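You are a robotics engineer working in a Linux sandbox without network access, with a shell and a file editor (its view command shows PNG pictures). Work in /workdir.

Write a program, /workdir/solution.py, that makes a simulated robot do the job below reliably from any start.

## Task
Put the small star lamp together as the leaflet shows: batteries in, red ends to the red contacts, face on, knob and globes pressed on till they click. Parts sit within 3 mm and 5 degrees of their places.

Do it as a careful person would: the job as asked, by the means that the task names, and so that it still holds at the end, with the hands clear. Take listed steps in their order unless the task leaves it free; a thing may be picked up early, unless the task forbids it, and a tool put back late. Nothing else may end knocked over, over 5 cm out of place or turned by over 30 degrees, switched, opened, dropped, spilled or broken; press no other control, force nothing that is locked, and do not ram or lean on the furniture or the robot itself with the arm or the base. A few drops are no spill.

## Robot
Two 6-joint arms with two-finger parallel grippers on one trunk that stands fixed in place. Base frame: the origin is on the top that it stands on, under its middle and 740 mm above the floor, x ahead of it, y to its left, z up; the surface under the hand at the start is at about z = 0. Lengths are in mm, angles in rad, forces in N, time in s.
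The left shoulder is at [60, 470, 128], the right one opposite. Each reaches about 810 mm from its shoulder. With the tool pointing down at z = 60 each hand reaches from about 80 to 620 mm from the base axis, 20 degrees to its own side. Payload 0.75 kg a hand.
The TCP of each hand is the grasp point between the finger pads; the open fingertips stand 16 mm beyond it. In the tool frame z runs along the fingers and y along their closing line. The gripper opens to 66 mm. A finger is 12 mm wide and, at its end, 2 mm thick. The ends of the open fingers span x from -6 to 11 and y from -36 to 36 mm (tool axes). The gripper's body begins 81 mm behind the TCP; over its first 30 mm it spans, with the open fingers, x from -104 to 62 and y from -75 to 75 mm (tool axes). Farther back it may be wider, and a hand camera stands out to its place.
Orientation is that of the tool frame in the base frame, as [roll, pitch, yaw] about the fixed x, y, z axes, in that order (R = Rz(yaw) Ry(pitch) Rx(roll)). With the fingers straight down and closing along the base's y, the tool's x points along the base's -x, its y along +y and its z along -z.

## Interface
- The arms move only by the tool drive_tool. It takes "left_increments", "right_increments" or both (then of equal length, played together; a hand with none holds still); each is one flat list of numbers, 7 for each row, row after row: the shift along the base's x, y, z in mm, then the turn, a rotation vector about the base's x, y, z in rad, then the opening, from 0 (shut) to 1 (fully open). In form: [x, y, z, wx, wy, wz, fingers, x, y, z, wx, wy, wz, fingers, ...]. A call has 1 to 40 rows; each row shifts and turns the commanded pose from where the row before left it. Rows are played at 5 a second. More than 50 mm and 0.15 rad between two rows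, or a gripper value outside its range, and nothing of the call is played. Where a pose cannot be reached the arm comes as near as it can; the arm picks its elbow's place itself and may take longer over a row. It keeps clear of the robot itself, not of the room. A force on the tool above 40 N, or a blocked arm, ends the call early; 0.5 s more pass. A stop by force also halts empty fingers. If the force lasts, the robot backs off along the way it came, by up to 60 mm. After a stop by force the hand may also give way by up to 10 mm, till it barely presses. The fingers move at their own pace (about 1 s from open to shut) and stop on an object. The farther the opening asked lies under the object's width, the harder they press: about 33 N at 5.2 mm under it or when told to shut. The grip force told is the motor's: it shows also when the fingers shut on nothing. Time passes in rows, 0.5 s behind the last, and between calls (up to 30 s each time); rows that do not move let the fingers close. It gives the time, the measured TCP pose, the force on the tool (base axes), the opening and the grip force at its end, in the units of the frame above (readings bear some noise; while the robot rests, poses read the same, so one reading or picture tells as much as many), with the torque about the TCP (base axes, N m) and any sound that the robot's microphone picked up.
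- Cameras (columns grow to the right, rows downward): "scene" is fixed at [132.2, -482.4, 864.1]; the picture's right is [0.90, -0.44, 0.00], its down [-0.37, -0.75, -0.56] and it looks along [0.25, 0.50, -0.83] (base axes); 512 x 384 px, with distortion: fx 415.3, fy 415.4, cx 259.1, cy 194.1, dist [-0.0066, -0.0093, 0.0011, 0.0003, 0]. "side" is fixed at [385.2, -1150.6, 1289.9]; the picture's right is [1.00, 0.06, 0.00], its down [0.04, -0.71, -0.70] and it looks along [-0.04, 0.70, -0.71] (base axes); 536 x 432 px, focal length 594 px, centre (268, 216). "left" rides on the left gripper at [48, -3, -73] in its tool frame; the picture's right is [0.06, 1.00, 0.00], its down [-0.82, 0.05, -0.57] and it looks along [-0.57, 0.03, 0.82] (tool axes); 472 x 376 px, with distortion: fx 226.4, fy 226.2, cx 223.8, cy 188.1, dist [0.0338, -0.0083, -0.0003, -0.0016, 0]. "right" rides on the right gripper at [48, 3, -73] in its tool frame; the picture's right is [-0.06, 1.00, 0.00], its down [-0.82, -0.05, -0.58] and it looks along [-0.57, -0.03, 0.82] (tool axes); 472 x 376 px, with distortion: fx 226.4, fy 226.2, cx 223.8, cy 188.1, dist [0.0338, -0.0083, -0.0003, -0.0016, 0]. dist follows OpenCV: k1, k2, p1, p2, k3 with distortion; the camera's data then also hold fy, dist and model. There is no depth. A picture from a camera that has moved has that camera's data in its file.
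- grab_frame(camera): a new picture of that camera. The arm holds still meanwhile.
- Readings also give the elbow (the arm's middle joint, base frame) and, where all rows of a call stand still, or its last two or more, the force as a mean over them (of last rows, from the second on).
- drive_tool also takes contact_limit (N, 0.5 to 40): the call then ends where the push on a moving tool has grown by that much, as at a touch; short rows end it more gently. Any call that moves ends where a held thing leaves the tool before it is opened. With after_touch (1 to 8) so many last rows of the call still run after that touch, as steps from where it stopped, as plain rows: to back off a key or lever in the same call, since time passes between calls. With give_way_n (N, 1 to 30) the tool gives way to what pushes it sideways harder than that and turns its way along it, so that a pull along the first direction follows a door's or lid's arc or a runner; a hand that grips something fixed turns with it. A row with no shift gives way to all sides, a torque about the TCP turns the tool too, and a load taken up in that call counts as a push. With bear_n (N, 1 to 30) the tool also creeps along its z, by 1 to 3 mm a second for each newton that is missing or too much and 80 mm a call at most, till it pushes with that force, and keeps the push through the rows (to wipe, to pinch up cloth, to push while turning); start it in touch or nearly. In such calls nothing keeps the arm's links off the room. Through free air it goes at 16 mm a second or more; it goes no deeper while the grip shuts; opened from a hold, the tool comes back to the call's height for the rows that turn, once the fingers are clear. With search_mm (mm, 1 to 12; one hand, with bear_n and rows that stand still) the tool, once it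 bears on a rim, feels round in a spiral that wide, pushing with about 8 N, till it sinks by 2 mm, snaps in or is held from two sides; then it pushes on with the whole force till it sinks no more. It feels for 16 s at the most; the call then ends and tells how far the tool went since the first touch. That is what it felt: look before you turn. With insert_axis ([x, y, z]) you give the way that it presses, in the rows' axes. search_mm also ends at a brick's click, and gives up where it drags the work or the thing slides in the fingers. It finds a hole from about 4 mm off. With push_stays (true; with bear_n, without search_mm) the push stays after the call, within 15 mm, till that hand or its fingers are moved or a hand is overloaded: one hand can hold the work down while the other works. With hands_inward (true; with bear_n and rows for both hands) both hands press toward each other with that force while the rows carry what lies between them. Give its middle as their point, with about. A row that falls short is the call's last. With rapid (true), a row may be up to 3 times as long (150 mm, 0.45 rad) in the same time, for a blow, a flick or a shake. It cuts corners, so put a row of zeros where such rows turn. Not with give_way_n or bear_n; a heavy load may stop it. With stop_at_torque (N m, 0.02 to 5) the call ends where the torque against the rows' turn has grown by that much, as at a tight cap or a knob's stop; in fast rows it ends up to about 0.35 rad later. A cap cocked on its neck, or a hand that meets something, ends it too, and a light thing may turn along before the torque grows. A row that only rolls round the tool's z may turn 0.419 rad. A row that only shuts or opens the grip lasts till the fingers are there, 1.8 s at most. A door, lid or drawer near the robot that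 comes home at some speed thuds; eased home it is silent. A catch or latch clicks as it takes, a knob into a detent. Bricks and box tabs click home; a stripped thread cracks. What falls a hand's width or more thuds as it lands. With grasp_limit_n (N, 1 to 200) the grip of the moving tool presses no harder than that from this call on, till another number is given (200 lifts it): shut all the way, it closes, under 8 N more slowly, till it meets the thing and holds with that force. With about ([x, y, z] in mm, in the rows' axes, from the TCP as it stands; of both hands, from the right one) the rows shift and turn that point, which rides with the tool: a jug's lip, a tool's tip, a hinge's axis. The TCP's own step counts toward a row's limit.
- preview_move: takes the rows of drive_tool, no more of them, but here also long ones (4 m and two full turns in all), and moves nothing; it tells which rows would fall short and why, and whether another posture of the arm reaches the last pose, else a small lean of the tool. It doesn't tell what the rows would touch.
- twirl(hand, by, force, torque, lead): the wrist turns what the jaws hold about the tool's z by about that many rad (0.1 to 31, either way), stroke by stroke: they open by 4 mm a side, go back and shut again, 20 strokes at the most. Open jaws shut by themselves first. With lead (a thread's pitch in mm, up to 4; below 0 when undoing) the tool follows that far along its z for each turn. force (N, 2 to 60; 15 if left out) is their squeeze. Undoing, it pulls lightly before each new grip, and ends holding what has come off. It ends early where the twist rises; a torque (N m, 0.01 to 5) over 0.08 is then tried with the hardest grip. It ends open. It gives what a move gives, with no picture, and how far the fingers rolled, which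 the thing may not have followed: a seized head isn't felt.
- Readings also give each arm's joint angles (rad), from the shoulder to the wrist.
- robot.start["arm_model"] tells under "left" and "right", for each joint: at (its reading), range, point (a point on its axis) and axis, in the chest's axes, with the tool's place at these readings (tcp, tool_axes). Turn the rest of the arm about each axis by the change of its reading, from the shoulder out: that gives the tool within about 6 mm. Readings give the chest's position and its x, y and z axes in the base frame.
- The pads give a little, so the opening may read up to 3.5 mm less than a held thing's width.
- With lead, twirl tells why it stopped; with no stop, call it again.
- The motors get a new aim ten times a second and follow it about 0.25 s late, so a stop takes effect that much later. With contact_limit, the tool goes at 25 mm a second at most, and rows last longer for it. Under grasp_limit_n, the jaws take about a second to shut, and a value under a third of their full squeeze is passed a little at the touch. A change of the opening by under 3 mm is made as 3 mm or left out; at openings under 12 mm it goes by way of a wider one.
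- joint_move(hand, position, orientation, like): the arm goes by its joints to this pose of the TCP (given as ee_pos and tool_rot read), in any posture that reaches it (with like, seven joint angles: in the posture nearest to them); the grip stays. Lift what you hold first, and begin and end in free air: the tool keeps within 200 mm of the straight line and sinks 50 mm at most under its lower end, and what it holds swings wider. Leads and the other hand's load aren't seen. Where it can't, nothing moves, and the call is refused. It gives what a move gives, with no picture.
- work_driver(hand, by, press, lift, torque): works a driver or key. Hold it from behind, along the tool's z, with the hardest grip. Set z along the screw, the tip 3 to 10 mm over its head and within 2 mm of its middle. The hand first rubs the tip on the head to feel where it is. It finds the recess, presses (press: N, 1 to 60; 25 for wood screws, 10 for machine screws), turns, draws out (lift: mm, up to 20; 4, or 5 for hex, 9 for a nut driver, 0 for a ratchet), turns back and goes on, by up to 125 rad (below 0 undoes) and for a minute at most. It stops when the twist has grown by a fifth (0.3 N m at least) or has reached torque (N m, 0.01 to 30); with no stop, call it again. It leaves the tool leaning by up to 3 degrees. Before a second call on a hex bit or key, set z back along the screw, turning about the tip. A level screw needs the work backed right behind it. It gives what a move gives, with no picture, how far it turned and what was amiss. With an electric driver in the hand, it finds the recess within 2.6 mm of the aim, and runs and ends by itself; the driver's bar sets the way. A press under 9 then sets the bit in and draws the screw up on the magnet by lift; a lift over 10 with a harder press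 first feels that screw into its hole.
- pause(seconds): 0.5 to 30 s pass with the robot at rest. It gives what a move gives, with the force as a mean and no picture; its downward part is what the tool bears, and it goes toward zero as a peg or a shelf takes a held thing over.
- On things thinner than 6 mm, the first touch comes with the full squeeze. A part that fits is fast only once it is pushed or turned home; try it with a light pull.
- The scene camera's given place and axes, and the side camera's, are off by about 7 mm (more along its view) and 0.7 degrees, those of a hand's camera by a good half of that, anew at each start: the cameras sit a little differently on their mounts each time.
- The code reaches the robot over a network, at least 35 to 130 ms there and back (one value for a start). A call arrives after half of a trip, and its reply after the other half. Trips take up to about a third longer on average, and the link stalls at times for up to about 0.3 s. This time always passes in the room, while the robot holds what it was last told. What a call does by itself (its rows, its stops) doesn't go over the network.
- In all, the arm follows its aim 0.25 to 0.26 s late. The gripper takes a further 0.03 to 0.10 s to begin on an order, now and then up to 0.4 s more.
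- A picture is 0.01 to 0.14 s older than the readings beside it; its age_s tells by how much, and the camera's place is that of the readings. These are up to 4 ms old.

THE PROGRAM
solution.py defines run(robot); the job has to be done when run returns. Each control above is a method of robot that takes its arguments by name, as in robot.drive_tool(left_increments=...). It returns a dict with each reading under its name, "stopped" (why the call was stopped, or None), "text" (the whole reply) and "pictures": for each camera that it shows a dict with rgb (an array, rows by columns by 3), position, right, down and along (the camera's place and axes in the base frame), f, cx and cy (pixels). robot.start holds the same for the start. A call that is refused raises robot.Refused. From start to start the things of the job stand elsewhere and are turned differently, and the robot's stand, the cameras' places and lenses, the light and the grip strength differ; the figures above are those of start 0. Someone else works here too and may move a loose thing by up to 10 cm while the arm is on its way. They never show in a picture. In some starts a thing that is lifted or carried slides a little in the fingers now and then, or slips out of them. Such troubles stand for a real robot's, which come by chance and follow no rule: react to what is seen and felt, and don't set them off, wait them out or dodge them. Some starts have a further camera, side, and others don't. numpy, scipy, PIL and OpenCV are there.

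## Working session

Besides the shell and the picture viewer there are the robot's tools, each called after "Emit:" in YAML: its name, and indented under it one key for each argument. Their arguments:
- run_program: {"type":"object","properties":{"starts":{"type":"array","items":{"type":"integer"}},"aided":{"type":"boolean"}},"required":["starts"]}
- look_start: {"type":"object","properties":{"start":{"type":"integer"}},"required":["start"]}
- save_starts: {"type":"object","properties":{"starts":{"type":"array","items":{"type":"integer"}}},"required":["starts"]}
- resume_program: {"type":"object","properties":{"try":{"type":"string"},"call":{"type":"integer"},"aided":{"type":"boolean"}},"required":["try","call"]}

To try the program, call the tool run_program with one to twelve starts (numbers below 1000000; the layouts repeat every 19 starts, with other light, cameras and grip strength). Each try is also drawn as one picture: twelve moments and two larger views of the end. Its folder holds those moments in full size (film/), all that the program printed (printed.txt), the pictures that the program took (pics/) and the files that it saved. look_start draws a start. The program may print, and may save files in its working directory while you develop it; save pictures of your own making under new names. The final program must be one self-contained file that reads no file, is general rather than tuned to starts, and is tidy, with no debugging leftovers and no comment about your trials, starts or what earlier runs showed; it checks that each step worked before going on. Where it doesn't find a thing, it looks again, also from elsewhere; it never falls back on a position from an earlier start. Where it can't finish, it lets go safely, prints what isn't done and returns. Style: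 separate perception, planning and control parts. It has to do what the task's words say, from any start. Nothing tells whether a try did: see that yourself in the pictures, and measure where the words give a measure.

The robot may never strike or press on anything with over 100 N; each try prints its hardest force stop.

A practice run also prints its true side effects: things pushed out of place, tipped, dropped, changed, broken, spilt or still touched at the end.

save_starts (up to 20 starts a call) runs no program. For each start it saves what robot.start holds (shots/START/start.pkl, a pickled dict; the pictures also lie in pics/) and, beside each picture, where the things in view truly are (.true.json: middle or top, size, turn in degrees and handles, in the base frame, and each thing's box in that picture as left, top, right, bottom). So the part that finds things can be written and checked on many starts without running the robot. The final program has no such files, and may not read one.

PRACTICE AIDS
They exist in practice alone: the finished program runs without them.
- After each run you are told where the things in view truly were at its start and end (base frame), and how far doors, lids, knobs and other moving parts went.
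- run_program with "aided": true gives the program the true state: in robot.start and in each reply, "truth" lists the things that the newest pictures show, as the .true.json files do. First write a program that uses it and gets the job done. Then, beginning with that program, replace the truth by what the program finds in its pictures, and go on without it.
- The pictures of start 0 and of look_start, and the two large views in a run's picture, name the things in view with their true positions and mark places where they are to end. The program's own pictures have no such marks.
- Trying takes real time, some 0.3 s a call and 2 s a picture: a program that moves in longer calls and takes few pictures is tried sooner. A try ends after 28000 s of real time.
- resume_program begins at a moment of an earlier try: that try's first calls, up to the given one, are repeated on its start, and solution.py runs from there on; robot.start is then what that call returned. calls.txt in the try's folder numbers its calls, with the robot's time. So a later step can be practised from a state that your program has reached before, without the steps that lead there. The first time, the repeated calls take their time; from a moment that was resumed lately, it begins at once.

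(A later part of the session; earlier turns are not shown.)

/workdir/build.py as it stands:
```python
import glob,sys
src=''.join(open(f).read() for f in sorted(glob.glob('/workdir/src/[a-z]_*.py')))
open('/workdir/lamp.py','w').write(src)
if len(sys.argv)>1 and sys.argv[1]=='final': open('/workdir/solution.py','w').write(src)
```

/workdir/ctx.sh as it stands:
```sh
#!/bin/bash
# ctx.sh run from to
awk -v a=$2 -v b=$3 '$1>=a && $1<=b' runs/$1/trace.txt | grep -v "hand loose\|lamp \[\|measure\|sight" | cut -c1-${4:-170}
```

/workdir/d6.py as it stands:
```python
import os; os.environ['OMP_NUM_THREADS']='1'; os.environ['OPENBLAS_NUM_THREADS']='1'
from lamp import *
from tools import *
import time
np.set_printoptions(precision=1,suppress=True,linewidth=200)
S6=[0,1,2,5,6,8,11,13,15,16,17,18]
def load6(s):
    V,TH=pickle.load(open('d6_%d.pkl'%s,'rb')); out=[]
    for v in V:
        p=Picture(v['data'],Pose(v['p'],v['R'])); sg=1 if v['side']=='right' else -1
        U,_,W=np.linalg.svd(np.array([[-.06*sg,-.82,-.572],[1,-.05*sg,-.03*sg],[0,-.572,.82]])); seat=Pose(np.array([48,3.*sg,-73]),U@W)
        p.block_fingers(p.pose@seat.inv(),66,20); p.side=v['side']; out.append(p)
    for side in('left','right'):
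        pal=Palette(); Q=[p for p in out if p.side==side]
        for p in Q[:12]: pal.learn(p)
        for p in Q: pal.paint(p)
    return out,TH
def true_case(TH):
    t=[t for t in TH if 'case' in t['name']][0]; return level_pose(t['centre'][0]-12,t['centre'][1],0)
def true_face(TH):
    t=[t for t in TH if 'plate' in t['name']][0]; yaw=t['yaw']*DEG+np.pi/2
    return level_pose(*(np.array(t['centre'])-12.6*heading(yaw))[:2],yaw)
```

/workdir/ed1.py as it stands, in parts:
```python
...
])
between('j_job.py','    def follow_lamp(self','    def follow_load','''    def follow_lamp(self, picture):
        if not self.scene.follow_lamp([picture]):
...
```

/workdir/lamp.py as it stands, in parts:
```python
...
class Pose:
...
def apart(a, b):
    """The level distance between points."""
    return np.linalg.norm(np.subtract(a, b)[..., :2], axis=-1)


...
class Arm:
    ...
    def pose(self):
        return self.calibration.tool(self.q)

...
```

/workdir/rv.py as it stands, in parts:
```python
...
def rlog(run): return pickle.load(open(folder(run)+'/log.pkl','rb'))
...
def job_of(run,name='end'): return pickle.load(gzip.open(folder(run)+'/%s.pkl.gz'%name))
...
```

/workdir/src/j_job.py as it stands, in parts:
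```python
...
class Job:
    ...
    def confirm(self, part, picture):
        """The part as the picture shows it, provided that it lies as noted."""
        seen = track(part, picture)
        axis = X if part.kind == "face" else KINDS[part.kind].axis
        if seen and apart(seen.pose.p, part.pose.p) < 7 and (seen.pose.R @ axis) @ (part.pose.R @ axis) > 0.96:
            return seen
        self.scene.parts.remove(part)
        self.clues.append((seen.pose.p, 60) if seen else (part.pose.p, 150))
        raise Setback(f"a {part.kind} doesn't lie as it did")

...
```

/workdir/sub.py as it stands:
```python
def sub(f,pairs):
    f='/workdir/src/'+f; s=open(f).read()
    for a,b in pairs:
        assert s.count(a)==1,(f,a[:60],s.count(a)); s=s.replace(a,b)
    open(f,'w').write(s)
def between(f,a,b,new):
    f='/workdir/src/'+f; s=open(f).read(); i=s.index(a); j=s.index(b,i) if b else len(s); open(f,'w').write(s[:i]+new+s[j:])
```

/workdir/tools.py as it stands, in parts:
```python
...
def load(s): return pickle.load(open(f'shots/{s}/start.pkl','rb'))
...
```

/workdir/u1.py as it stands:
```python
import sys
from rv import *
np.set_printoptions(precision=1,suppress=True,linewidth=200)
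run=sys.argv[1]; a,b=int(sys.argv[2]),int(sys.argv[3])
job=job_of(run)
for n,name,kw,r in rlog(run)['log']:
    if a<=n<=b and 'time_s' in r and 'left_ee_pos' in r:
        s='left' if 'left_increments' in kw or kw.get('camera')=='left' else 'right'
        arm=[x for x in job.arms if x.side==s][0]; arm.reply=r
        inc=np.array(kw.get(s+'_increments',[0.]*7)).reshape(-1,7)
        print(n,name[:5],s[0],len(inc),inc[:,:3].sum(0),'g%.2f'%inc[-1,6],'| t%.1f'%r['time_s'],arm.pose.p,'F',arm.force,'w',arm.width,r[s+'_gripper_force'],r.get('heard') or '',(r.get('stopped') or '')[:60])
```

```bash
cd /workdir && python3 - <<'E'
from rv import *
np.set_printoptions(precision=2,suppress=True,linewidth=200)
run='032_start124'
job=job_of(run)
for n,name,kw,r in rlog(run)['log']:
    if 226<=n<=231:
        print(n,name,r.get('text','')[:900] if isinstance(r,dict) else r)
        if n==230: print(np.array(kw['right_increments']).reshape(-1,7))
        if 'right_joint angles' in r: print(r['right_joint angles'])
E
sed -n 1,190p src/a_base.py
```

```text
226 preview_move every row is in reach
227 preview_move every row is in reach
228 drive_tool time_s: 426.1
left_ee_pos: [324.8, 434.5, 242.5]
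left_tool_rot: [-3.135, -0.002, -3.044]
left_force: [0.1, 0.4, 0.6]
left_mean force: [0.79, -0.11, 0.32]
left_moment: [-0.01, 0.01, -0.05]
left_gripper_width: 40.3
left_gripper_force: 0.0
left_joint angles: [0.129, -0.304, 0.0, 1.841, 0.007, 1.604, 0.225]
left_elbow: [28.1, 474.0, 432.0]
right_ee_pos: [182.8, -276.9, 113.0]
right_tool_rot: [3.126, -0.096, -1.189]
right_force: [0.7, 4.1, 0.3]
right_mean force: [1.43, 3.63, 0.55]
right_moment: [-0.14, -0.02, -0.04]
right_gripper_width: 35.8
right_gripper_force: 0.0
right_joint angles: [1.061, -0.3, 0.0, 2.285, -0.07, 1.23, -0.867]
right_elbow: [45.0, -497.9, 431.9]
right joints allow a turn about the tool's z of: [3.84, -2.094]
chest position: [0.1, -0.2, 128.1]
chest axes: [[1.0, 0.0, 0.0], [0.0, 1.0, 0.0], [0.0, 0.0, 1.0]]
[1.061, -0.3, 0.0, 2.285, -0.07, 1.23, -0.867]
229 grab_frame taken
230 drive_tool time_s: 431.5
left_ee_pos: [324.8, 434.6, 242.5]
left_tool_rot: [-3.135, -0.002, -3.044]
left_force: [0.7, -0.1, -1.0]
left_moment: [-0.01, -0.03, -0.06]
left_gripper_width: 40.3
left_gripper_force: 0.1
left_joint angles: [0.129, -0.304, 0.0, 1.841, 0.007, 1.604, 0.225]
left_elbow: [28.1, 474.0, 432.0]
right_ee_pos: [186.6, -295.6, 74.8]
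right_tool_rot: [3.14, -0.155, 0.881]
right_force: [1.7, 3.1, 0.4]
right_moment: [-0.05, 0.02, -0.05]
right_gripper_width: 35.8
right_gripper_force: 0.0
right_joint angles: [0.956, -0.44, 0.0, 2.545, -0.017, 0.881, -3.058]
right_elbow: [18.2, -530.0, 425.1]
right hand out of reach, approached as far as the arm can: row 22 (row 22: joint 6 at its end (1 is at the shoulder); short by 3.0 mm and 0.052 rad)
right joints allow a turn about the tool's z of: [6.109, 0.0]
chest position: [0.1, -0.2, 128.1]
chest axes: [[1.0, 0.0, 0.0], [0.0, 1.0, 0.0], [0.0, 0.0
[[ 0.66 -1.17 -1.87 -0.   -0.01  0.1   0.55]
 [ 0.14 -0.9  -1.91 -0.   -0.    0.1   0.55]
 [ 0.14 -0.89 -1.9  -0.   -0.    0.1   0.55]
 [ 0.15 -0.89 -1.9  -0.   -0.    0.1   0.55]
 [ 0.16 -0.89 -1.89 -0.   -0.    0.1   0.55]
 [ 0.16 -0.89 -1.89 -0.   -0.    0.1   0.55]
 [ 0.14 -0.87 -1.88 -0.   -0.    0.1   0.55]
 [ 1.45 -1.75 -1.88 -0.   -0.    0.09  0.55]
 [ 0.19 -0.9  -1.87 -0.   -0.    0.1   0.55]
 [ 0.22 -0.91 -1.86 -0.   -0.    0.1   0.55]
 [-0.3  -0.66 -1.92  0.   -0.    0.1   0.55]
 [ 0.23 -0.9  -1.85  0.   -0.    0.1   0.55]
 [ 0.24 -0.91 -1.85  0.   -0.    0.1   0.55]
 [ 0.25 -0.91 -1.84 -0.   -0.    0.1   0.55]
 [ 0.26 -0.92 -1.84 -0.   -0.01  0.1   0.55]
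 [ 0.28 -0.92 -1.84 -0.   -0.01  0.1   0.55]
 [ 0.29 -0.93 -1.84 -0.   -0.01  0.1   0.55]
 [ 0.3  -0.93 -1.84 -0.   -0.01  0.1   0.55]
 [ 0.31 -0.94 -1.84 -0.   -0.01  0.1   0.55]
 [ 0.32 -0.95 -1.85 -0.   -0.01  0.1   0.55]
 [ 0.33 -0.96 -1.85 -0.   -0.01  0.1   0.55]
 [ 0.33 -0.96 -1.84 -0.   -0.01  0.1   0.55]
 [-0.1  -1.52 -4.68 -0.01  0.    0.09  0.55]
 [ 0.31 -0.99 -1.87 -0.   -0.    0.1   0.55]
 [ 0.3  -1.   -1.88 -0.   -0.    0.1   0.55]
 [ 0.29 -1.   -1.9  -0.   -0.    0.1   0.55]
 [ 0.28 -1.01 -1.91 -0.   -0.    0.1   0.55]
 [ 0.    0.    0.    0.    0.    0.    0.55]
 [ 0.    0.    0.    0.    0.    0.    0.55]]
[0.956, -0.44, 0.0, 2.545, -0.017, 0.881, -3.058]
231 drive_tool time_s: 432.9
left_ee_pos: [324.8, 434.6, 242.5]
left_tool_rot: [-3.135, -0.002, -3.044]
left_force: [1.1, -0.7, -0.2]
left_mean force: [0.99, 0.13, -0.14]
left_moment: [0.0, 0.03, -0.03]
left_gripper_width: 40.3
left_gripper_force: 0.1
left_joint angles: [0.129, -0.304, 0.0, 1.841, 0.007, 1.604, 0.225]
left_elbow: [26.9, 473.9, 432.1]
right_ee_pos: [181.9, -298.1, 108.0]
right_tool_rot: [3.14, -0.171, 0.889]
right_force: [0.5, -1.1, -3.1]
right_mean force: [0.66, -0.93, -2.65]
right_moment: [0.06, -0.06, 0.07]
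right_gripper_width: 35.8
right_gripper_force: 0.0
right_joint angles: [0.967, -0.536, 0.0, 2.487, -0.017, 1.019, -3.054]
right_elbow: [1.9, -554.2, 416.0]
right joints allow a turn about the tool's z of: [6.109, 0.0]
chest position: [0.1, -0.2, 128.1]
chest axes: [[1.0, 0.0, 0.0], [0.0, 1.0, 0.0], [0.0, 0.0, 1.0]]
[0.967, -0.536, 0.0, 2.487, -0.017, 1.019, -3.054]
"""Puts the small star lamp together: batteries, face, knob and globes.

Units are mm and rad, in the robot's base frame, unless a name says otherwise.
"""
import copy
import itertools
from dataclasses import dataclass, replace

import cv2
import numpy as np
from scipy import ndimage
from scipy.optimize import least_squares
from scipy.spatial.transform import Rotation

cv2.setNumThreads(1)

# ======================================================================
# Geometry helpers
# ======================================================================

DEG = np.pi / 180
X, Y, Z = np.eye(3)
DOWN = np.diag([-1.0, 1.0, -1.0])       # fingers down, closing along y


def unit(v):
    v = np.asarray(v, float)
    return v / np.maximum(np.linalg.norm(v, axis=-1, keepdims=True), 1e-12)


def wrap(angle, period=2 * np.pi):
    return (angle + period / 2) % period - period / 2


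def ramp(value, low, high):
    """0 at low, 1 at high, and flat beyond them."""
    return np.clip((value - low) / (high - low), 0, 1)


def turn(rotvec):
    return Rotation.from_rotvec(np.array(rotvec, float)).as_matrix()


def rotvec(matrix):
    return Rotation.from_matrix(matrix).as_rotvec()


def righting(direction, target):
    """The smallest rotation that takes a direction to a target."""
    axis = np.cross(direction, target)
    return turn(unit(axis) * np.arctan2(np.linalg.norm(axis), np.dot(direction, target)))


def spin(axis, angle):
    """Rotation matrices about base axis 0, 1 or 2, for any array of angles."""
    angle = np.asarray(angle, float)
    i, j = (axis + 1) % 3, (axis + 2) % 3
    out = np.zeros(angle.shape + (3, 3))
    out[..., axis, axis] = 1
    out[..., i, i] = out[..., j, j] = np.cos(angle)
    out[..., j, i] = np.sin(angle)
    out[..., i, j] = -np.sin(angle)
    return out


def heading(angle):
    angle = np.asarray(angle, float)
    return np.stack([np.cos(angle), np.sin(angle), np.zeros_like(angle)], -1)


def bearing(v):
    return np.arctan2(v[..., 1], v[..., 0])


def tool_axes(yaw, pitch=0.0, roll=0.0):
    """Fingers down, the camera looking toward yaw; pitch > 0 tips the fingers that way."""
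    return spin(2, yaw) @ spin(0, roll) @ spin(1, -np.asarray(pitch)) @ DOWN


@dataclass
class Pose:
    p: np.ndarray
    R: np.ndarray

    def __call__(self, points):
        return np.asarray(points, float) @ self.R.T + self.p

    def __matmul__(self, other):
        return Pose(self(other.p), self.R @ other.R)

    def inv(self):
        return Pose(-self.R.T @ self.p, self.R.T)

    def shifted(self, by):
        return Pose(self.p + by, self.R)

    def backed(self, distance):
        """Drawn back along its own z, as a hand is along its fingers."""
        return self.shifted(-distance * self.R[:, 2])

    def nudged(self, step):
        """Shifted by step[:3] and turned in place by the rotation vector step[3:]."""
        return Pose(self.p + step[:3], turn(step[3:]) @ self.R)

    def step_to(self, other):
        return np.r_[other.p - self.p, rotvec(other.R @ self.R.T)]

    @property
    def yaw(self):
        return float(bearing(self.R[:, 0]))


def level_pose(x, y, yaw, z=0.0):
    return Pose(np.array([x, y, z], float), spin(2, yaw))


def ground_grid(low, high, cell, z=0.0):
    x, y = np.meshgrid(np.arange(low[0], high[0], cell), np.arange(low[1], high[1], cell), indexing="ij")
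    return np.stack([x, y, np.full(x.shape, float(z))], -1)


def apart(a, b):
    """The level distance between points."""
    return np.linalg.norm(np.subtract(a, b)[..., :2], axis=-1)


class Kinematics:
    """Closed-form model of one arm: waist, shoulder, elbow and a ball wrist."""

    def __init__(self, model, chest):
        point = np.array(model["point"], float)
        upper, fore = point[3] - point[1], point[5] - point[3]
        self.shoulder = point[1] + chest
        self.upper, self.fore = np.linalg.norm(upper), np.linalg.norm(fore)
        self.hand = np.linalg.norm(model["tcp"] - point[5])
        self.crook = model["at"][3] - np.arccos(unit(upper) @ unit(fore))
        self.range = np.delete(np.array(model["range"], float), 2, axis=0)

    def links(self, q):
        """Elbow, wrist, TCP and tool axes for joint angles of shape (..., 6)."""
        q = np.asarray(q, float)
        waist = spin(2, q[..., 0])
        elbow = self.shoulder + self.upper * (waist @ spin(1, q[..., 1] + self.crook))[..., 2]
        forearm = waist @ spin(1, q[..., 1] + q[..., 2])
        wrist = elbow + self.fore * forearm[..., 2]
        axes = forearm @ spin(2, q[..., 3]) @ spin(1, q[..., 4]) @ spin(2, q[..., 5])
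        return elbow, wrist, wrist + self.hand * axes[..., 2], axes

    def forward(self, q):
        return Pose(*self.links(q)[2:])

    def inverse(self, p, axes):
        """Joint angles for tool poses; out of reach, the elbow comes out straight."""
        w = p - self.hand * axes[..., 2] - self.shoulder
        out = np.hypot(w[..., 0], w[..., 1])
        bend = np.arccos(np.clip((out ** 2 + w[..., 2] ** 2 - self.upper ** 2 - self.fore ** 2)
                                 / (2 * self.upper * self.fore), -1, 1))
        waist = bearing(w)
        lift = np.arctan2(out, w[..., 2]) - self.crook - np.arctan2(
            self.fore * np.sin(bend), self.upper + self.fore * np.cos(bend))
        m = np.swapaxes(spin(2, waist) @ spin(1, lift + bend + self.crook), -1, -2) @ axes
        return np.stack([waist, lift, bend + self.crook, np.arctan2(m[..., 1, 2], m[..., 0, 2]),
                         np.arccos(np.clip(m[..., 2, 2], -1, 1)),
                         np.arctan2(m[..., 2, 1], -m[..., 2, 0])], -1)

    def jacobian(self, q):
        here = self.forward(q)
        return np.stack([here.step_to(self.forward(q + 1e-5 * e)) / 1e-5 for e in np.eye(6)], 1)

    def levers(self, q):
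        """How hard the arm's weight pulls on each joint, in arbitrary units near 1."""
        q = np.asarray(q, float)
        elbow, wrist, tcp, axes = self.links(q)
        out = heading(q[..., 0])
        hand = (tcp - wrist) / 2
        reach = lambda a, b: np.sum((a - b) * out, -1)
        forearm = spin(2, q[..., 0]) @ spin(1, q[..., 1] + q[..., 2])
        pitch_axis = (forearm @ spin(2, q[..., 3]))[..., 1]
        about = lambda axis: np.sum(np.cross(hand, -Z) * axis, -1) / 100
        at_elbow = (1.25 * reach(wrist, elbow) + 0.9 * reach(hand, 0)) / 400
        at_shoulder = at_elbow + 2.0 * reach(elbow, self.shoulder) / 400
        zero = np.zeros_like(at_elbow)
        return np.stack([zero, at_shoulder, at_elbow, about(forearm[..., 2]), about(pitch_axis), zero], -1)

    def strain(self, q):
        """A cost that rises near joint ends, a straight elbow and a straight wrist; infinite past them."""
        low = np.maximum(self.range[:, 0] + 0.12, [-9, -9, self.crook + 0.3, -1.6, 0.25, -9])
        high = np.minimum(self.range[:, 1] - 0.12, [9, 9, 9, 1.6, 9, 9])
        slack = np.minimum(q - low, high - q)
        return np.where(slack.min(-1) < 0, np.inf, 8 * np.sum(ramp(slack, 0.25, 0) ** 2, -1))
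```

```bash
cd /workdir && ./ctx.sh 032_start121 400 432 200; python3 u1.py 032_start121 406 430; python3 rv.py 032_start121 409 411 413 415 417 419
```

```text
400   ! drive_tool None snap 
402   press above -0.9 True
406 MOVE g(335,-319,13.9 L 0.56) right -6/14 o35 c23.3 -> put [ 310.  -240.    13.9] -179/13 c45.3
408   track g(335,-319,13.9 L 0.20) [0.1 0.2 0. ]
418   settle [ 0.3 -0.2  0.1] [ 0.  -0.3 -0. ]
419   fingers 0 26.4
420   hand tight [ 3.9  0.1 11.7] [ 0.5  0.1 -0.2] [-0. -0. -0.] 0.96
426   settle [-0.3 -0.5 -0.7] [-0.2 -0.1 -0.1]
430 MOVE g(309,-240,13.9 L 1.00) right 180/42 o42 c3.2 -> put [ 310.  -240.    20.2] 29/35 c11.8
432   track g(309,-240,13.9 L 0.50) [0.  0.4 0. ]
407 drive r 16 [ -67.6 -287.3   -9.9] g0.53 | t691.3 [ 312.7 -319.1  119.4] F [2.7 2.6 0.4] w 35.2 0.0  
409 drive r 5 [ 12.6   0.2 -57. ] g0.53 | t693.4 [ 324.3 -320.7   65.5] F [0.4 0.3 1.7] w 35.2 0.0  
411 drive r 4 [  7.2   1.3 -23.6] g0.53 | t695.0 [ 331.  -317.9   41.6] F [0.1 1.  1.8] w 35.2 0.0  
413 drive r 3 [  4.3  -1.7 -15.3] g0.53 | t696.4 [ 334.9 -318.2   25.7] F [0.7 0.2 2.2] w 35.2 0.1  
414 drive r 4 [4.6 1.8 3.9] g0.53 | t697.9 [ 336.7 -318.8   25.5] F [-3.6 -1.3  0.2] w 35.2 0.1  
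415 drive r 4 [-5.1 -0.4  2.6] g0.53 | t699.3 [ 334.9 -318.1   28.4] F [ 3.6  2.2 -1.8] w 35.2 0.0  
416 drive r 4 [ 4.  -0.9 -3.8] g0.53 | t700.7 [ 334.7 -318.9   24.7] F [-3.3 -1.5  0.5] w 35.2 0.1  
417 drive r 4 [1.8 0.4 7. ] g0.53 | t702.2 [ 336.  -318.7   26.9] F [-0.4  0.4 -3.6] w 35.2 0.2  
418 drive r 4 [-5.7 -1.7 -4.2] g0.53 | t703.6 [ 335.6 -319.5   26.4] F [ 4.2  2.  -1.4] w 35.2 0.1  
419 drive r 3 [0. 0. 0.] g0.00 | t705.0 [ 335.1 -319.2   26.3] F [ 2.6  1.6 -0.3] w 26.4 25.5  
421 drive r 3 [ 2.8  2.8 48.9] g0.00 | t706.5 [ 335.1 -319.2   69.8] F [-0.2  0.5 -3.6] w 26.4 24.5  
422 drive r 15 [ -0.2  42.2 163.9] g0.00 | t710.1 [ 337.9 -278.   237.6] F [-3.9 -3.2 -2.9] w 26.4 25.0  
423 drive r 18 [ -31.3   35.  -172. ] g0.00 | t714.3 [ 307.5 -240.4   71.2] F [0.2 0.4 1.9] w 26.4 25.2  
425 drive r 4 [  1.7   0.  -33.1] g0.00 | t716.0 [ 310.3 -239.3   37.6] F [0.2 0.6 1.7] w 26.4 25.5  
426 drive r 4 [ 0.3 -2.8 -9.9] g0.00 | t717.4 [ 308.8 -240.9   26.6] F [0.8 0.3 2.2] w 26.4 25.1  
427 drive r 3 [0. 0. 0.] g0.53 | t718.8 [ 308.6 -241.2   25.7] F [0.4 0.3 1.4] w 35.2 0.0  
428 drive r 5 [14.1  1.4 51.5] g0.53 | t720.4 [ 315.8 -241.1   67.3] F [ 0.   0.5 -2.6] w 35.2 0.1  
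```

```bash
cd /workdir && cat src/e_find.py
```

```text
# ======================================================================
# Perception: finding the things
# ======================================================================

RED, BLUE, BRASS, WHITE, GREY, WOOD = range(6)      # the layers of a picture's paint
LEAST_SCORE, SURE_SCORE = 0.1, 0.23                 # of a find that counts at all, and of a sure one
CLEAR_OUTLINE = 0.35                                # enough to tell that a part is still in its place
ROUGH_SPREAD = np.array([15, 15, 15, 0.08, 0.08, 0.08])
WORKSPACE = np.array([[-70.0, -620, 0], [700, 620, 0]])


class Palette:
    """Learns the table's hue at each brightness for one camera, and tells colours against it.

    A layer of paint is 1 where a pixel has that colour, -1 where it hasn't, and 0 where glare
    has washed all colour out.
    """

    def __init__(self):
        self.samples = np.zeros((0, 3))

    @staticmethod
    def _on_table(picture, image):
        pixels = picture.project(ground_grid((30, -500), (600, 560), 8))
        return sample(image, pixels[picture.open_at(pixels)])

    def learn(self, picture):
        if len(self.samples) < 80000:
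            self.samples = np.vstack([self.samples, self._on_table(picture, picture.hues())])

    def _table_hues(self, brightness):
        warmth, level = self.samples[:, 0] - self.samples[:, 1], self.samples[:, 2]
        wood = self.samples[(level > 5.2) | (warmth > 0.5 * np.percentile(warmth, 80))]
        bins = {level: wood[np.abs(wood[:, 2] - level) < 0.06, :2] for level in np.arange(3.9, 5.6, 0.06)}
        bins = {level: np.median(hues, 0) for level, hues in bins.items() if len(hues) > 20}
        return [np.interp(brightness, list(bins), hues) for hues in np.transpose(list(bins.values()))]

    def paint(self, picture):
        hues = picture.hues()
        level = hues[..., 2]
        redder, bluer = np.moveaxis(hues[..., :2], -1, 0) - self._table_hues(level)
        gain = np.interp(level, [5.05, 5.33, 5.49, 5.57], [1, 0.75, 0.4, 0.25])
        cooler = bluer - redder
        wood = (cooler < 0.11) & (np.abs(redder - 0.01) < 0.11) & (bluer > -0.22)
        seen = self._on_table(picture, np.float32(np.dstack([level, wood])))
        seen = seen[seen[:, 1] > 0.9, 0]
        shade = min(np.percentile(seen, 30), 5.0) if len(seen) > 50 else 4.8
        layers = np.dstack([ramp((redder + 0.62 * bluer) / gain, 0.12, 0.3) * (redder > 0.03),
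                            ramp(cooler / np.interp(level, [4.4, 4.9, 5.3, 5.5], [0.6, 0.4, 0.18, 0.1]), 1, 1.4),
                            ramp(-bluer / gain, 0.1, 0.28) * (bluer < -0.06),
                            ramp(level - shade, 0.05, 0.25) * (np.abs(redder) < 0.2) * (np.abs(bluer - 0.05) < 0.3),
                            ramp(cooler / gain, 0.1, 0.25) * (cooler / gain < 0.9),
                            wood])
        picture.paint = np.uint8(127.5 + 127 * (layers - (1 - layers) * ramp(level, 5.5, 5.3)[..., None]))


def view_worth(picture, points):
    """How good a picture is for these points: near, from above and unblocked."""
    sight = picture.pose.p - points
    distance = np.linalg.norm(sight, axis=-1)
    return picture.sees(points) * np.clip(sight[..., 2] / distance, 0, 1) ** 4 * (250 / distance) ** 2


def best_views(pictures, point, radius, count=4):
    around = circles(point, radius, 6)[0]
    worths = [np.mean(view_worth(picture, around)) * picture.sees(around).mean() ** 2 for picture in pictures]
    return [pictures[k] for k in np.argsort(worths)[::-1][:count] if worths[k] > 0.02 or len(pictures) == 1]


class Mosaic:
    """The pictures' paint and edge directions, laid on a level plane and averaged."""

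    def __init__(self, pictures, low, high, z, cell=1.5):
        self.cell, self.points = cell, ground_grid(low, high, cell, z)
        size = self.points.shape[:2]
        total, paint, edges = np.full(size, 0.02), np.zeros((*size, 6), np.float32), np.zeros(size, np.complex64)
        for picture in pictures:
            rows, columns = np.nonzero(view_worth(picture, self.points[::8, ::8]) > 0.04)
            if len(rows) == 0:
                continue
            window = tuple(slice(max(8 * line.min() - 8, 0), 8 * line.max() + 8) for line in (rows, columns))
            pixels = picture.project(self.points[window])
            worth = cv2.erode(np.float32(view_worth(picture, self.points[window])), np.ones((3, 3)))
            hues = sample(picture.hues(), pixels)
            slope = (cv2.Sobel(hues, -1, 0, 1) + 1j * cv2.Sobel(hues, -1, 1, 0)) * np.float32([0.09, 0.09, 0.125])
            doubled = np.sum(slope ** 2, -1)
            edges[window] += worth * doubled / (np.abs(doubled) + 0.03 ** 2)
            paint[window] += worth[..., None] * picture.paint_at(pixels)
            total[window] += worth
        self.paint, self.edges = np.moveaxis(paint / total[..., None], -1, 0), edges / total

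    def patch(self, reach, yaw=0.0):
        """The cells round a point, in axes that are turned by yaw."""
        half = int(reach / self.cell + 1) * self.cell
        return ground_grid((-half, -half), (half + 0.1, half + 0.1), self.cell) @ spin(2, yaw)

    @staticmethod
    def mean(layer, mask):
        return cv2.filter2D(np.float32(layer), -1, np.float32(mask / np.abs(mask).sum()))

    def match(self, outline):
        """How well the edges round each cell follow an outline, given by its normals' doubled angles."""
        outline = np.complex64(outline / np.abs(outline).sum())
        return sum(cv2.filter2D(np.float32(part(self.edges)), -1, part(outline).copy()) for part in (np.real, np.imag))

    def outline(self, beyond, width):
        """The same for an outline that is given by the distance beyond it over a patch."""
        slope = np.gradient(beyond)
        return self.match(np.exp(2j * np.arctan2(slope[1], slope[0]) - np.square(beyond / width)))

    def peaks(self, scores, least, spacing, most):
        """The places and layers of the highest values in a stack of scores, and not too many in one place."""
        scores, found = np.array(scores), []
        best = scores.max(0)
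        while len(found) < most and best.max() > least:
            i, j = np.unravel_index(best.argmax(), best.shape)
            found.append((self.points[i, j], scores[:, i, j].argmax()))
            distance = apart(self.points, self.points[i, j])
            best[distance < spacing] = -np.inf
            best[distance < 3 * spacing] *= 0.7
        return found


def colour_share(pictures, pose, skin, layer, ball=0.0):
    """How far the skin (points and normals) shows in this colour, from 0 to 1; a ball may hide it."""
    points, normals, values = pose(skin[0]), skin[1] @ pose.R.T, [np.zeros(0)]
    for picture in pictures:
        sight, inward = unit(picture.pose.p - points), pose.p - points
        hidden = (np.sum(inward * sight, 1) > 0) & (np.linalg.norm(np.cross(inward, sight), axis=1) < ball)
        shown = picture.sees(points) & (np.sum(sight * normals, 1) > 0.3) & ~hidden
        values.append(picture.paint_at(picture.project(points[shown]))[:, layer])
    values = np.concatenate(values)
    return np.maximum(values, 0).sum() / (np.abs(values).sum() + 0.05 * len(values) + 1)


def drum_skin(radius, heights, axes=np.eye(3), lid=None):
    points = circles(np.outer(heights, Z), radius, 18)[0]
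    normals = unit(points * [1, 1, 0])
    if lid is not None:
        top = np.vstack([circles(lid * Z, radius * share, 9)[0] for share in (0.3, 0.7)])
        points, normals = np.vstack([points, top]), np.vstack([normals, np.tile(Z, (len(top), 1))])
    return points @ axes.T, normals @ axes.T


BLUE_SKIN = drum_skin(BATTERY_RADIUS, np.arange(-22, 10, 5), spin(1, np.pi / 2))
RED_SKIN = drum_skin(BATTERY_RADIUS, (15, 18.5, 22), spin(1, np.pi / 2))
KNOB_SKIN = drum_skin(KNOB_RADIUS, (-4, 0, 4), lid=KNOB_HALF)
KNOB_HALO = circles(np.outer((-5, 5), Z), 17, 12)[0], np.tile(Z, (24, 1))
CAP_SKIN = drum_skin(CAP_RADIUS, (-13, -15.5, -18))
BALL_SKIN = (lambda ways: (BALL_RADIUS * ways, ways))(unit(drum_skin(1, (-0.3, 0.3, 1, 3))[0]))


def judge_battery(pictures, pose):
    return min(colour_share(pictures, pose, BLUE_SKIN, BLUE), colour_share(pictures, pose, RED_SKIN, RED))


def judge_knob(pictures, pose):
    return colour_share(pictures, pose, KNOB_SKIN, RED) * (1 - colour_share(pictures, pose, KNOB_HALO, RED))


def stray_brass(picture, pose):
    """How clearly, from 0 to 1, a cap shows beside a globe's ball where by this pose there is none."""
    sight = unit(pose.p - picture.pose.p)
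    ring = pose.p + np.stack([circles(0 * Z, radius, 36)[0] for radius in (15.3, 16.8, 18.3)]) @ righting(Z, sight).T
    aside = np.linalg.norm(np.cross(ring - pose(-16 * Z), sight), axis=-1) > CAP_RADIUS + 5
    paint = picture.paint_at(picture.project(ring)).clip(0)
    brass = paint[..., BRASS] * (1 - paint[..., WHITE]) * aside * picture.sees(ring)      # glare has a yellow fringe
    return ndimage.uniform_filter1d(brass.mean(0), 4, mode="wrap").max()


def judge_globe(pictures, pose):
    """By the ball's white and height, and by the cap, which has to show where it should and only there."""
    in_view = max(ramp(unit(picture.pose.p - pose.p) @ pose.R[:, 2], 0.85, 0.55) for picture in pictures)
    brass = colour_share(pictures, pose, CAP_SKIN, BRASS, BALL_RADIUS + 1)
    bare = ramp(np.mean([stray_brass(picture, pose) for picture in pictures]), 0.5, 0.15)
    height = align(pictures, ball_shape, pose, [6, 6, 6, 1e-3, 1e-3, 1e-3], (6,)).pose.p[2]
    return (colour_share(pictures, pose, BALL_SKIN, WHITE) * ramp(abs(height - pose.p[2]), 5.5, 3)
            * (0.7 + in_view * (0.7 * brass - 0.4)) * max(bare, in_view * brass))


@dataclass(eq=False)
class Part:
    kind: str
    pose: Pose
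    score: float = 1.0      # by its edges and its colours; 1 where a hand has put it
    outline: float = 1.0    # by its edges alone

    @property
    def lying(self):
        return self.kind == "globe" and self.pose.R[2, 2] < 0.8

    @property
    def floor(self):
        """The height of what it rests on."""
        return self.pose.p[2] - (BALL_RADIUS if self.lying else KINDS[self.kind].rest)


def lying_globe(point, cap_bearing):
    return Pose(np.array(point, float), spin(2, cap_bearing) @ spin(1, -GLOBE_TILT))


def own_spread(pose, shifts, turns):
    """A spread for align, from one along the base's axes and one about the thing's own."""
    return np.r_[np.sqrt(np.square(pose.R.T) @ np.square(shifts)), turns] + 1e-3


def measure(part, pictures, spread=(2.5, 2.5, 1.2), reaches=(6,)):
    """Fits a part that rests about there, and scores it by its edges and colours."""
    kind, pose = part.kind, part.pose
    turns = {"battery": [0, 0.03, 0.1], "face": [0.01, 0.01, 0.04]}.get(kind, part.lying * np.array([0.15, 0.02, 0]))
    pictures = best_views(pictures, pose.p, 22)
    if not pictures:
        return Part(kind, pose, 0.0, 0.0)
    fit = align(pictures, KINDS[kind].shape, pose, own_spread(pose, spread, turns), reaches)
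    judge = {"battery": judge_battery, "knob": judge_knob, "globe": judge_globe}.get(kind)
    likeness = judge(pictures, fit.pose) if judge else ramp(fit.share, 0.4, 0.6)
    outline = fit.strength * ramp(fit.count / len(pictures), 6, 16) * ramp(fit.pose.p[2] - pose.p[2], -4, -1.5)
    found = Part(kind, fit.pose, outline * likeness, outline)
    if found.floor < 2.2:
        found.pose = found.pose.shifted(-found.floor * Z)
    return found


def battery_guesses(pictures, low, high, floor):
    mosaic = Mosaic(pictures, low, high, floor + BATTERY_RADIUS + 3)
    yaws, scores = np.arange(24) * 15 * DEG, []
    for yaw in yaws:
        x, y, _ = np.moveaxis(mosaic.patch(30, yaw), -1, 0)
        inside, beside = np.abs(y) < 6, np.abs(np.abs(y) - 13) < 3
        blue, red = (mosaic.mean(mosaic.paint[layer], along & inside)
                     - mosaic.mean(np.maximum(mosaic.paint[layer], 0), along & beside)
                     for layer, along in ((BLUE, (x > -24) & (x < 11)), (RED, (x > 13) & (x < 24))))
        scores.append(np.minimum(blue, red) + 0.2 * (blue + red))
    return [level_pose(*p[:2], yaws[k], floor + BATTERY_RADIUS) for p, k in mosaic.peaks(scores, 0.03, 6, 10)]


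def knob_guesses(pictures, low, high, floor):
    mosaic = Mosaic(pictures, low, high, floor + KNOB_HALF + 3)
    radius = np.linalg.norm(mosaic.patch(24), axis=-1)
    score = (mosaic.mean(mosaic.paint[RED], radius < 8)
             - 2 * mosaic.mean(np.maximum(mosaic.paint[RED], 0), np.abs(radius - 19) < 3))
    return [level_pose(*p[:2], 0, floor + KNOB_HALF) for p, _ in mosaic.peaks([score], 0.03, 4, 12)]


def globe_guesses(pictures, low, high, floor):
    mosaic = Mosaic(pictures, low, high, floor + BALL_RADIUS)
    beyond = np.linalg.norm(mosaic.patch(19), axis=-1) - BALL_RADIUS
    ball = mosaic.outline(beyond - 0.4, 1.7) + 0.3 * (mosaic.mean(mosaic.paint[WHITE], beyond < -3) - 1)
    yaws, caps = np.arange(24) * 15 * DEG, []
    for yaw in yaws:
        x, y, _ = np.abs(np.moveaxis(mosaic.patch(24, yaw) - 16 * X, -1, 0))
        outline = np.exp(2j * yaw) * (1.0 * ((np.abs(x - 5) < 1.2) & (y < 7)) - ((x < 4) & (np.abs(y - 9) < 1.2)))
        caps.append(mosaic.mean(mosaic.paint[BRASS], (x < 4) & (y < 8)) + 0.7 * mosaic.match(outline))
    return ([lying_globe(p, yaws[k]) for p, k in mosaic.peaks(ball + 0.4 * np.array(caps), 0.08, 6, 40)]
            + [level_pose(*p[:2], 0, floor + CAP_END) for p, _ in mosaic.peaks([ball], 0.12, 6, 12)])


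def star_guesses(mosaic, star):
    yaws, scores = np.arange(-36, 36, 3) * DEG, []
    for yaw in yaws:
        beyond = star_distance(mosaic.patch(150, yaw), star)
        bands = 1.0 * ((beyond < 0) & (beyond > -20)) - ((beyond > 4) & (beyond < 22))
        scores.append(mosaic.mean(mosaic.paint[GREY], bands) + mosaic.outline(beyond, 4))
    return [level_pose(*p[:2], yaws[k]) for p, k in mosaic.peaks(scores, 0.3, 100, 3)]


def find_star(name, pictures, centre, radius, rough=False):
    """The fit of the open case, the loose face or the closed lamp, or None.

    With rough, the thing or the camera may be off by some degrees.
    """
    star, top, shape, mark, lift = {"case": (CASE_STAR, CASE_TOP - 5, case_shape, holder_shape, 0),
                                    "face": (FACE_STAR, FACE_TOP, face_shape, ring_shape, 0),
                                    "lamp": (FACE_STAR, FACE_TOP, lamp_shape, ring_shape, CASE_TOP)}[name]
    spread, reaches, seeds = (ROUGH_SPREAD, (14, 8, 4), 4) if rough else ([5, 5, 1, 0.003, 0.003, 0.05], (8, 4), 1)
    mosaic = Mosaic(pictures, centre - radius - 150, centre + radius + 150, top + lift, 3)
    for guess in star_guesses(mosaic, star):
        views = best_views(pictures, guess.p, 100, 3)
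        fit = max((align(views, shape, guess, spread, reaches, seed) for seed in range(seeds)), key=lambda f: f.share)
        if fit.share > 0.47 and fit.count > 120:
            pose = max((fit.pose @ level_pose(0, 0, k * 72 * DEG) for k in range(5)),
                       key=lambda p: align(views, mark, p.shifted(lift * Z), [0.3] * 3 + [1e-3] * 3).strength)
            return align(views, shape, pose, spread)
    return None


def sight_case(picture, case):
    """The fit of the case in a picture whose camera is known only roughly, or None."""
    for scale, reaches in ((0.4, (14, 8, 4)), (1, (24, 14, 8, 4))):
        fit = max((align([picture], case_shape, case, scale * ROUGH_SPREAD, reaches, seed) for seed in range(3)),
                  key=lambda fit: fit.share)
        if fit.share > 0.6:
            return fit
    fit = find_star("case", [picture], case.p, 80, rough=True)
    return fit if fit and fit.share > 0.6 and abs(wrap(fit.pose.yaw - case.yaw)) < 0.5 else None


def find_card(pictures, centre, radius):
    """The pose of the batteries' card, which has nearly the table's colour, or None."""
    mosaic = Mosaic(pictures, centre - radius - 50, centre + radius + 50, CARD_HALF[2], 2.5)
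    yaws = np.arange(30) * 6 * DEG
    scores = [mosaic.outline(beyond, 2.5) + 0.15 * mosaic.mean(mosaic.paint[WOOD], beyond < 0)
              for beyond in (card_distance(mosaic.patch(60, yaw)) for yaw in yaws)]
    spread = [3, 3, 0.3, 1e-3, 1e-3, 0.06]
    fits = [align(best_views(pictures, p, 45), card_shape, level_pose(*p[:2], yaws[k]), spread, (6,))
            for p, k in mosaic.peaks(scores, 0.25, 20, 4)]
    fits = [fit for fit in fits if fit.share > 0.65 and fit.count > 90]
    return max(fits, key=lambda fit: fit.share).pose if fits else None


def find_parts(kind, pictures, centre, radius, floor=0.0):
    """The parts of a kind that rest at this height round a point, best first."""
    if kind == "face":
        fit = find_star(kind, pictures, centre, radius)
        return [Part(kind, fit.pose, fit.strength)] if fit else []
    guesses = {"battery": battery_guesses, "knob": knob_guesses, "globe": globe_guesses}[kind]
    low, high = np.maximum(centre - radius - 30, WORKSPACE[0]), np.minimum(centre + radius + 30, WORKSPACE[1])
    found = [measure(Part(kind, pose), pictures) for pose in guesses(pictures, low, high, floor)
             if apart(pose.p, centre) < radius]
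    parts = []
    for part in sorted(found, key=lambda part: -part.score * (1 if part.lying else 0.75)):
        afloat = part.lying and part.floor > floor + CARD_HALF[2] + 1
        if part.score > LEAST_SCORE and not afloat and not any(overlap(part, other) for other in parts):
            parts.append(part)
    return [best_turned(part, pictures) if part.lying else part for part in parts]


def best_turned(globe, pictures):
    """The best fit of a lying globe, among those with its cap a little to either side."""
    cap = bearing(-globe.pose.R[:, 2])
    others = [Part("globe", lying_globe(globe.pose.p, cap + swing)) for swing in (-0.5, 0, 0.5)]
    return max([globe] + [measure(other, pictures) for other in others], key=lambda part: part.score)


def overlap(one, other):
    """Whether two finds take up the same room, so that only one of them can be true."""
    a, b = (part.pose(KINDS[part.kind].balls[:, :3]) for part in (one, other))
    reach = KINDS[one.kind].balls[:, 3:] + KINDS[other.kind].balls[:, 3]
    return bool((np.linalg.norm(a[:, None] - b, axis=-1) < 0.7 * reach).any())


def red_contact(pictures, case, holder):
    """The direction, in the case's frame, from a battery holder's middle to its red contact."""
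    def redness(way):
        plate = case([holder + [x, 26.5 * way, z] for x in (-4, 0, 4) for z in (0, 3, 6)])
        return sum(picture.paint_at(picture.project(plate))[:, RED].mean() for picture in views)

    views = best_views(pictures, case.p, 40, 8)
    return max((-1, 1), key=redness) * Y


def track(part, picture):
    """The part as a close picture shows it near its place, or None."""
    again = measure(part, [picture], (4, 4, 0.3), (14, 8, 5))
    found = [again]
    if part.kind != "face" or again.score < LEAST_SCORE:
        found += find_parts(part.kind, [picture], part.pose.p, 110 if part.kind == "face" else 30, part.floor)
    return max((other for other in found if overlap(other, part) and other.score > LEAST_SCORE),
               key=lambda other: other.score * (1.25 if other is again else 1),
               default=again if again.outline > CLEAR_OUTLINE and part.score > SURE_SCORE else None)


def without_load(picture, kind, pose):
    """The picture with a held part masked out."""
    picture = picture.moved(picture.pose)
    picture.free = picture.free.copy()
    if kind == "face":
        corners = star_corners(FACE_STAR)
        pieces = [np.vstack([corners[[k - 1, k, k + 1]], -corners[k] / 4]) for k in range(0, 10, 2)]
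        pieces = [np.vstack([piece, piece + FACE_TOP * Z]) for piece in pieces]
        pieces += [circles([post + 8 * Z, post + COLLAR_TOP * Z], COLLAR_RADIUS, 10)[0] for post in POSTS]
    else:
        pieces = [np.vstack([ball[:3] + ball[3] * unit(list(itertools.product((-1, 0, 1), repeat=3)))
                             for ball in KINDS[kind].balls])]
    for piece in pieces:
        picture.block(picture.project(pose(piece)), 5)
    return picture


def in_hand(picture, tool, kind, held, loose):
    """Fits a held part. Unless loose, it is taken to be at the height that it was taken at."""
    turns = {"battery": [0, 0.08, 0.08], "face": [0.04, 0.04, 0.04]}.get(kind, [0, 0, 0])
    spread = own_spread(tool @ held, [2.5, 2.5, 2.5] if loose else [1.5, 1.5, 0.15], turns)
    fit = max((align([picture], KINDS[kind].shape, tool @ held, spread, reaches)
               for reaches in ((), (6,), (18, 10, 5))), key=lambda fit: fit.strength)
    return tool.inv() @ fit.pose, fit.share


def slide_in_hand(picture, tool, kind, seen):
    """The step by which a held part has slid since it was last seen; none while its old outline still fits."""
    now, share = in_hand(picture, tool, kind, seen, loose=True)
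    still = align([picture], KINDS[kind].shape, tool @ seen, [0.15] * 3 + [0.002] * 3).share
    step = seen.step_to(now)
    across = np.linalg.norm(np.cross(tool.R @ step[:3], unit(tool(seen.p) - picture.pose.p)))
    return step * (share > max(0.35, 2 * still) and (across > 0.4 or np.linalg.norm(step[3:]) > 0.7 * DEG))
```

View /workdir/v/a.png

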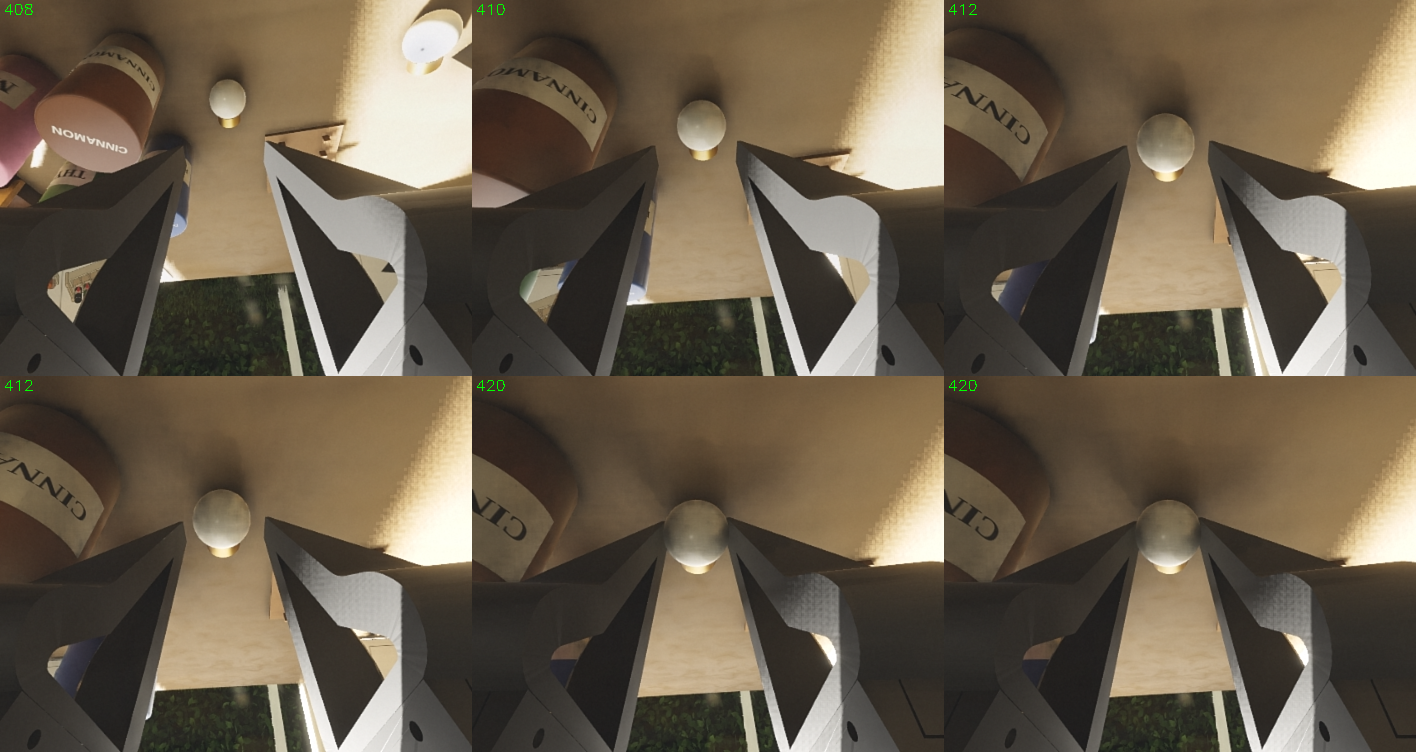

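```bash
cd /workdir && python3 - <<'E'
from sub import *
sub('j_job.py',[("""        if seen and apart(seen.pose.p, part.pose.p) < 7 and (seen.pose.R @ axis) @ (part.pose.R @ axis) > 0.96:
            return seen
""","""        if seen and apart(seen.pose.p, part.pose.p) < 7 and (seen.pose.R @ axis) @ (part.pose.R @ axis) > 0.96:
            on_end = (part.pose.R @ axis)[2] > 0.8      # then its turn doesn't show, and stays as noted
            return replace(seen, pose=Pose(seen.pose.p, part.pose.R)) if on_end else seen
""")])
E
python3 build.py; ls shots | head -30; python3 - <<'E'
import json,glob
for f in sorted(glob.glob('/workdir/shots/7/pics/*.true.json'))[:4]:
    d=json.load(open(f))
    L=d if isinstance(d,list) else d.get('things',d)
    for t in (L if isinstance(L,list) else L.items()):
        s=json.dumps(t)
        if any(k in s.lower() for k in ('tin','cinn','jar')): print(f[-22:],s[:260])
E
```

```text
0
1
10
11
12
13
14
15
16
17
18
2
3
4
5
6
7
8
9
ics/000_left.true.json {"name": "poppy seeds tin", "centre": [388.0, -385.0, 43.0], "size": [48.0, 48.0, 85.0], "yaw": -107.0, "tilt": 0, "foot_top_z": [0.0, 85.0]}
ics/000_left.true.json {"name": "cinnamon tin", "centre": [308.0, -385.0, 43.0], "size": [48.0, 48.0, 85.0], "yaw": -124.0, "tilt": 0, "foot_top_z": [0.0, 85.0]}
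ics/000_left.true.json {"name": "thyme tin", "centre": [388.0, -465.0, 43.0], "size": [48.0, 48.0, 85.0], "yaw": -73.0, "tilt": 0, "foot_top_z": [0.0, 85.0]}
ics/000_left.true.json {"name": "cloves tin", "centre": [228.0, -385.0, 43.0], "size": [48.0, 48.0, 85.0], "yaw": -56.0, "tilt": 0, "foot_top_z": [0.0, 85.0]}
ics/000_left.true.json {"name": "mace tin", "centre": [308.0, -465.0, 43.0], "size": [48.0, 48.0, 85.0], "yaw": -90.0, "tilt": 0, "foot_top_z": [0.0, 85.0]}
cs/000_right.true.json {"name": "poppy seeds tin", "centre": [388.0, -385.0, 43.0], "size": [48.0, 48.0, 85.0], "yaw": -107.0, "tilt": 0, "foot_top_z": [0.0, 85.0], "box": [170, 84, 214, 136]}
cs/000_right.true.json {"name": "cinnamon tin", "centre": [308.0, -385.0, 43.0], "size": [48.0, 48.0, 85.0], "yaw": -124.0, "tilt": 0, "foot_top_z": [0.0, 85.0], "box": [158, 9, 211, 66]}
cs/000_right.true.json {"name": "thyme tin", "centre": [388.0, -465.0, 43.0], "size": [48.0, 48.0, 85.0], "yaw": -73.0, "tilt": 0, "foot_top_z": [0.0, 85.0], "box": [105, 84, 162, 136]}
cs/000_right.true.json {"name": "cloves tin", "centre": [228.0, -385.0, 43.0], "size": [48.0, 48.0, 85.0], "yaw": -56.0, "tilt": 0, "foot_top_z": [0.0, 85.0]}
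cs/000_right.true.json {"name": "mace tin", "centre": [308.0, -465.0, 43.0], "size": [48.0, 48.0, 85.0], "yaw": -90.0, "tilt": 0, "foot_top_z": [0.0, 85.0], "box": [80, 9, 152, 67]}
cs/000_scene.true.json {"name": "poppy seeds tin", "centre": [388.0, -385.0, 43.0], "size": [48.0, 48.0, 85.0], "yaw": -107.0, "tilt": 0, "foot_top_z": [0.0, 85.0], "box": [200, 97, 218, 127]}
cs/000_scene.true.json {"name": "cinnamon tin", "centre": [308.0, -385.0, 43.0], "size": [48.0, 48.0, 85.0], "yaw": -124.0, "tilt": 0, "foot_top_z": [0.0, 85.0], "box": [226, 101, 244, 134]}
cs/000_scene.true.json {"name": "thyme tin", "centre": [388.0, -465.0, 43.0], "size": [48.0, 48.0, 85.0], "yaw": -73.0, "tilt": 0, "foot_top_z": [0.0, 85.0], "box": [208, 81, 225, 112]}
cs/000_scene.true.json {"name": "cloves tin", "centre": [228.0, -385.0, 43.0], "size": [48.0, 48.0, 85.0], "yaw": -56.0, "tilt": 0, "foot_top_z": [0.0, 85.0], "box": [253, 105, 271, 138]}
cs/000_scene.true.json {"name": "mace tin", "centre": [308.0, -465.0, 43.0], "size": [48.0, 48.0, 85.0], "yaw": -90.0, "tilt": 0, "foot_top_z": [0.0, 85.0], "box": [234, 85, 250, 116]}
ics/000_side.true.json {"name": "poppy seeds tin", "centre": [388.0, -385.0, 43.0], "size": [48.0, 48.0, 85.0], "yaw": -107.0, "tilt": 0, "foot_top_z": [0.0, 85.0]}
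ics/000_side.true.json {"name": "cinnamon tin", "centre": [308.0, -385.0, 43.0], "size": [48.0, 48.0, 85.0], "yaw": -124.0, "tilt": 0, "foot_top_z": [0.0, 85.0], "box": [387, 266, 408, 274]}
ics/000_side.true.json {"name": "thyme tin", "centre": [388.0, -465.0, 43.0], "size": [48.0, 48.0, 85.0], "yaw": -73.0, "tilt": 0, "foot_top_z": [0.0, 85.0], "box": [428, 258, 462, 287]}
ics/000_side.true.json {"name": "cloves tin", "centre": [228.0, -385.0, 43.0], "size": [48.0, 48.0, 85.0], "yaw": -56.0, "tilt": 0, "foot_top_z": [0.0, 85.0], "box": [359, 280, 373, 310]}
ics/000_side.true.json {"name": "mace tin", "centre": [308.0, -465.0, 43.0], "size": [48.0, 48.0, 85.0], "yaw": -90.0, "tilt": 0, "foot_top_z": [0.0, 85.0]}
```

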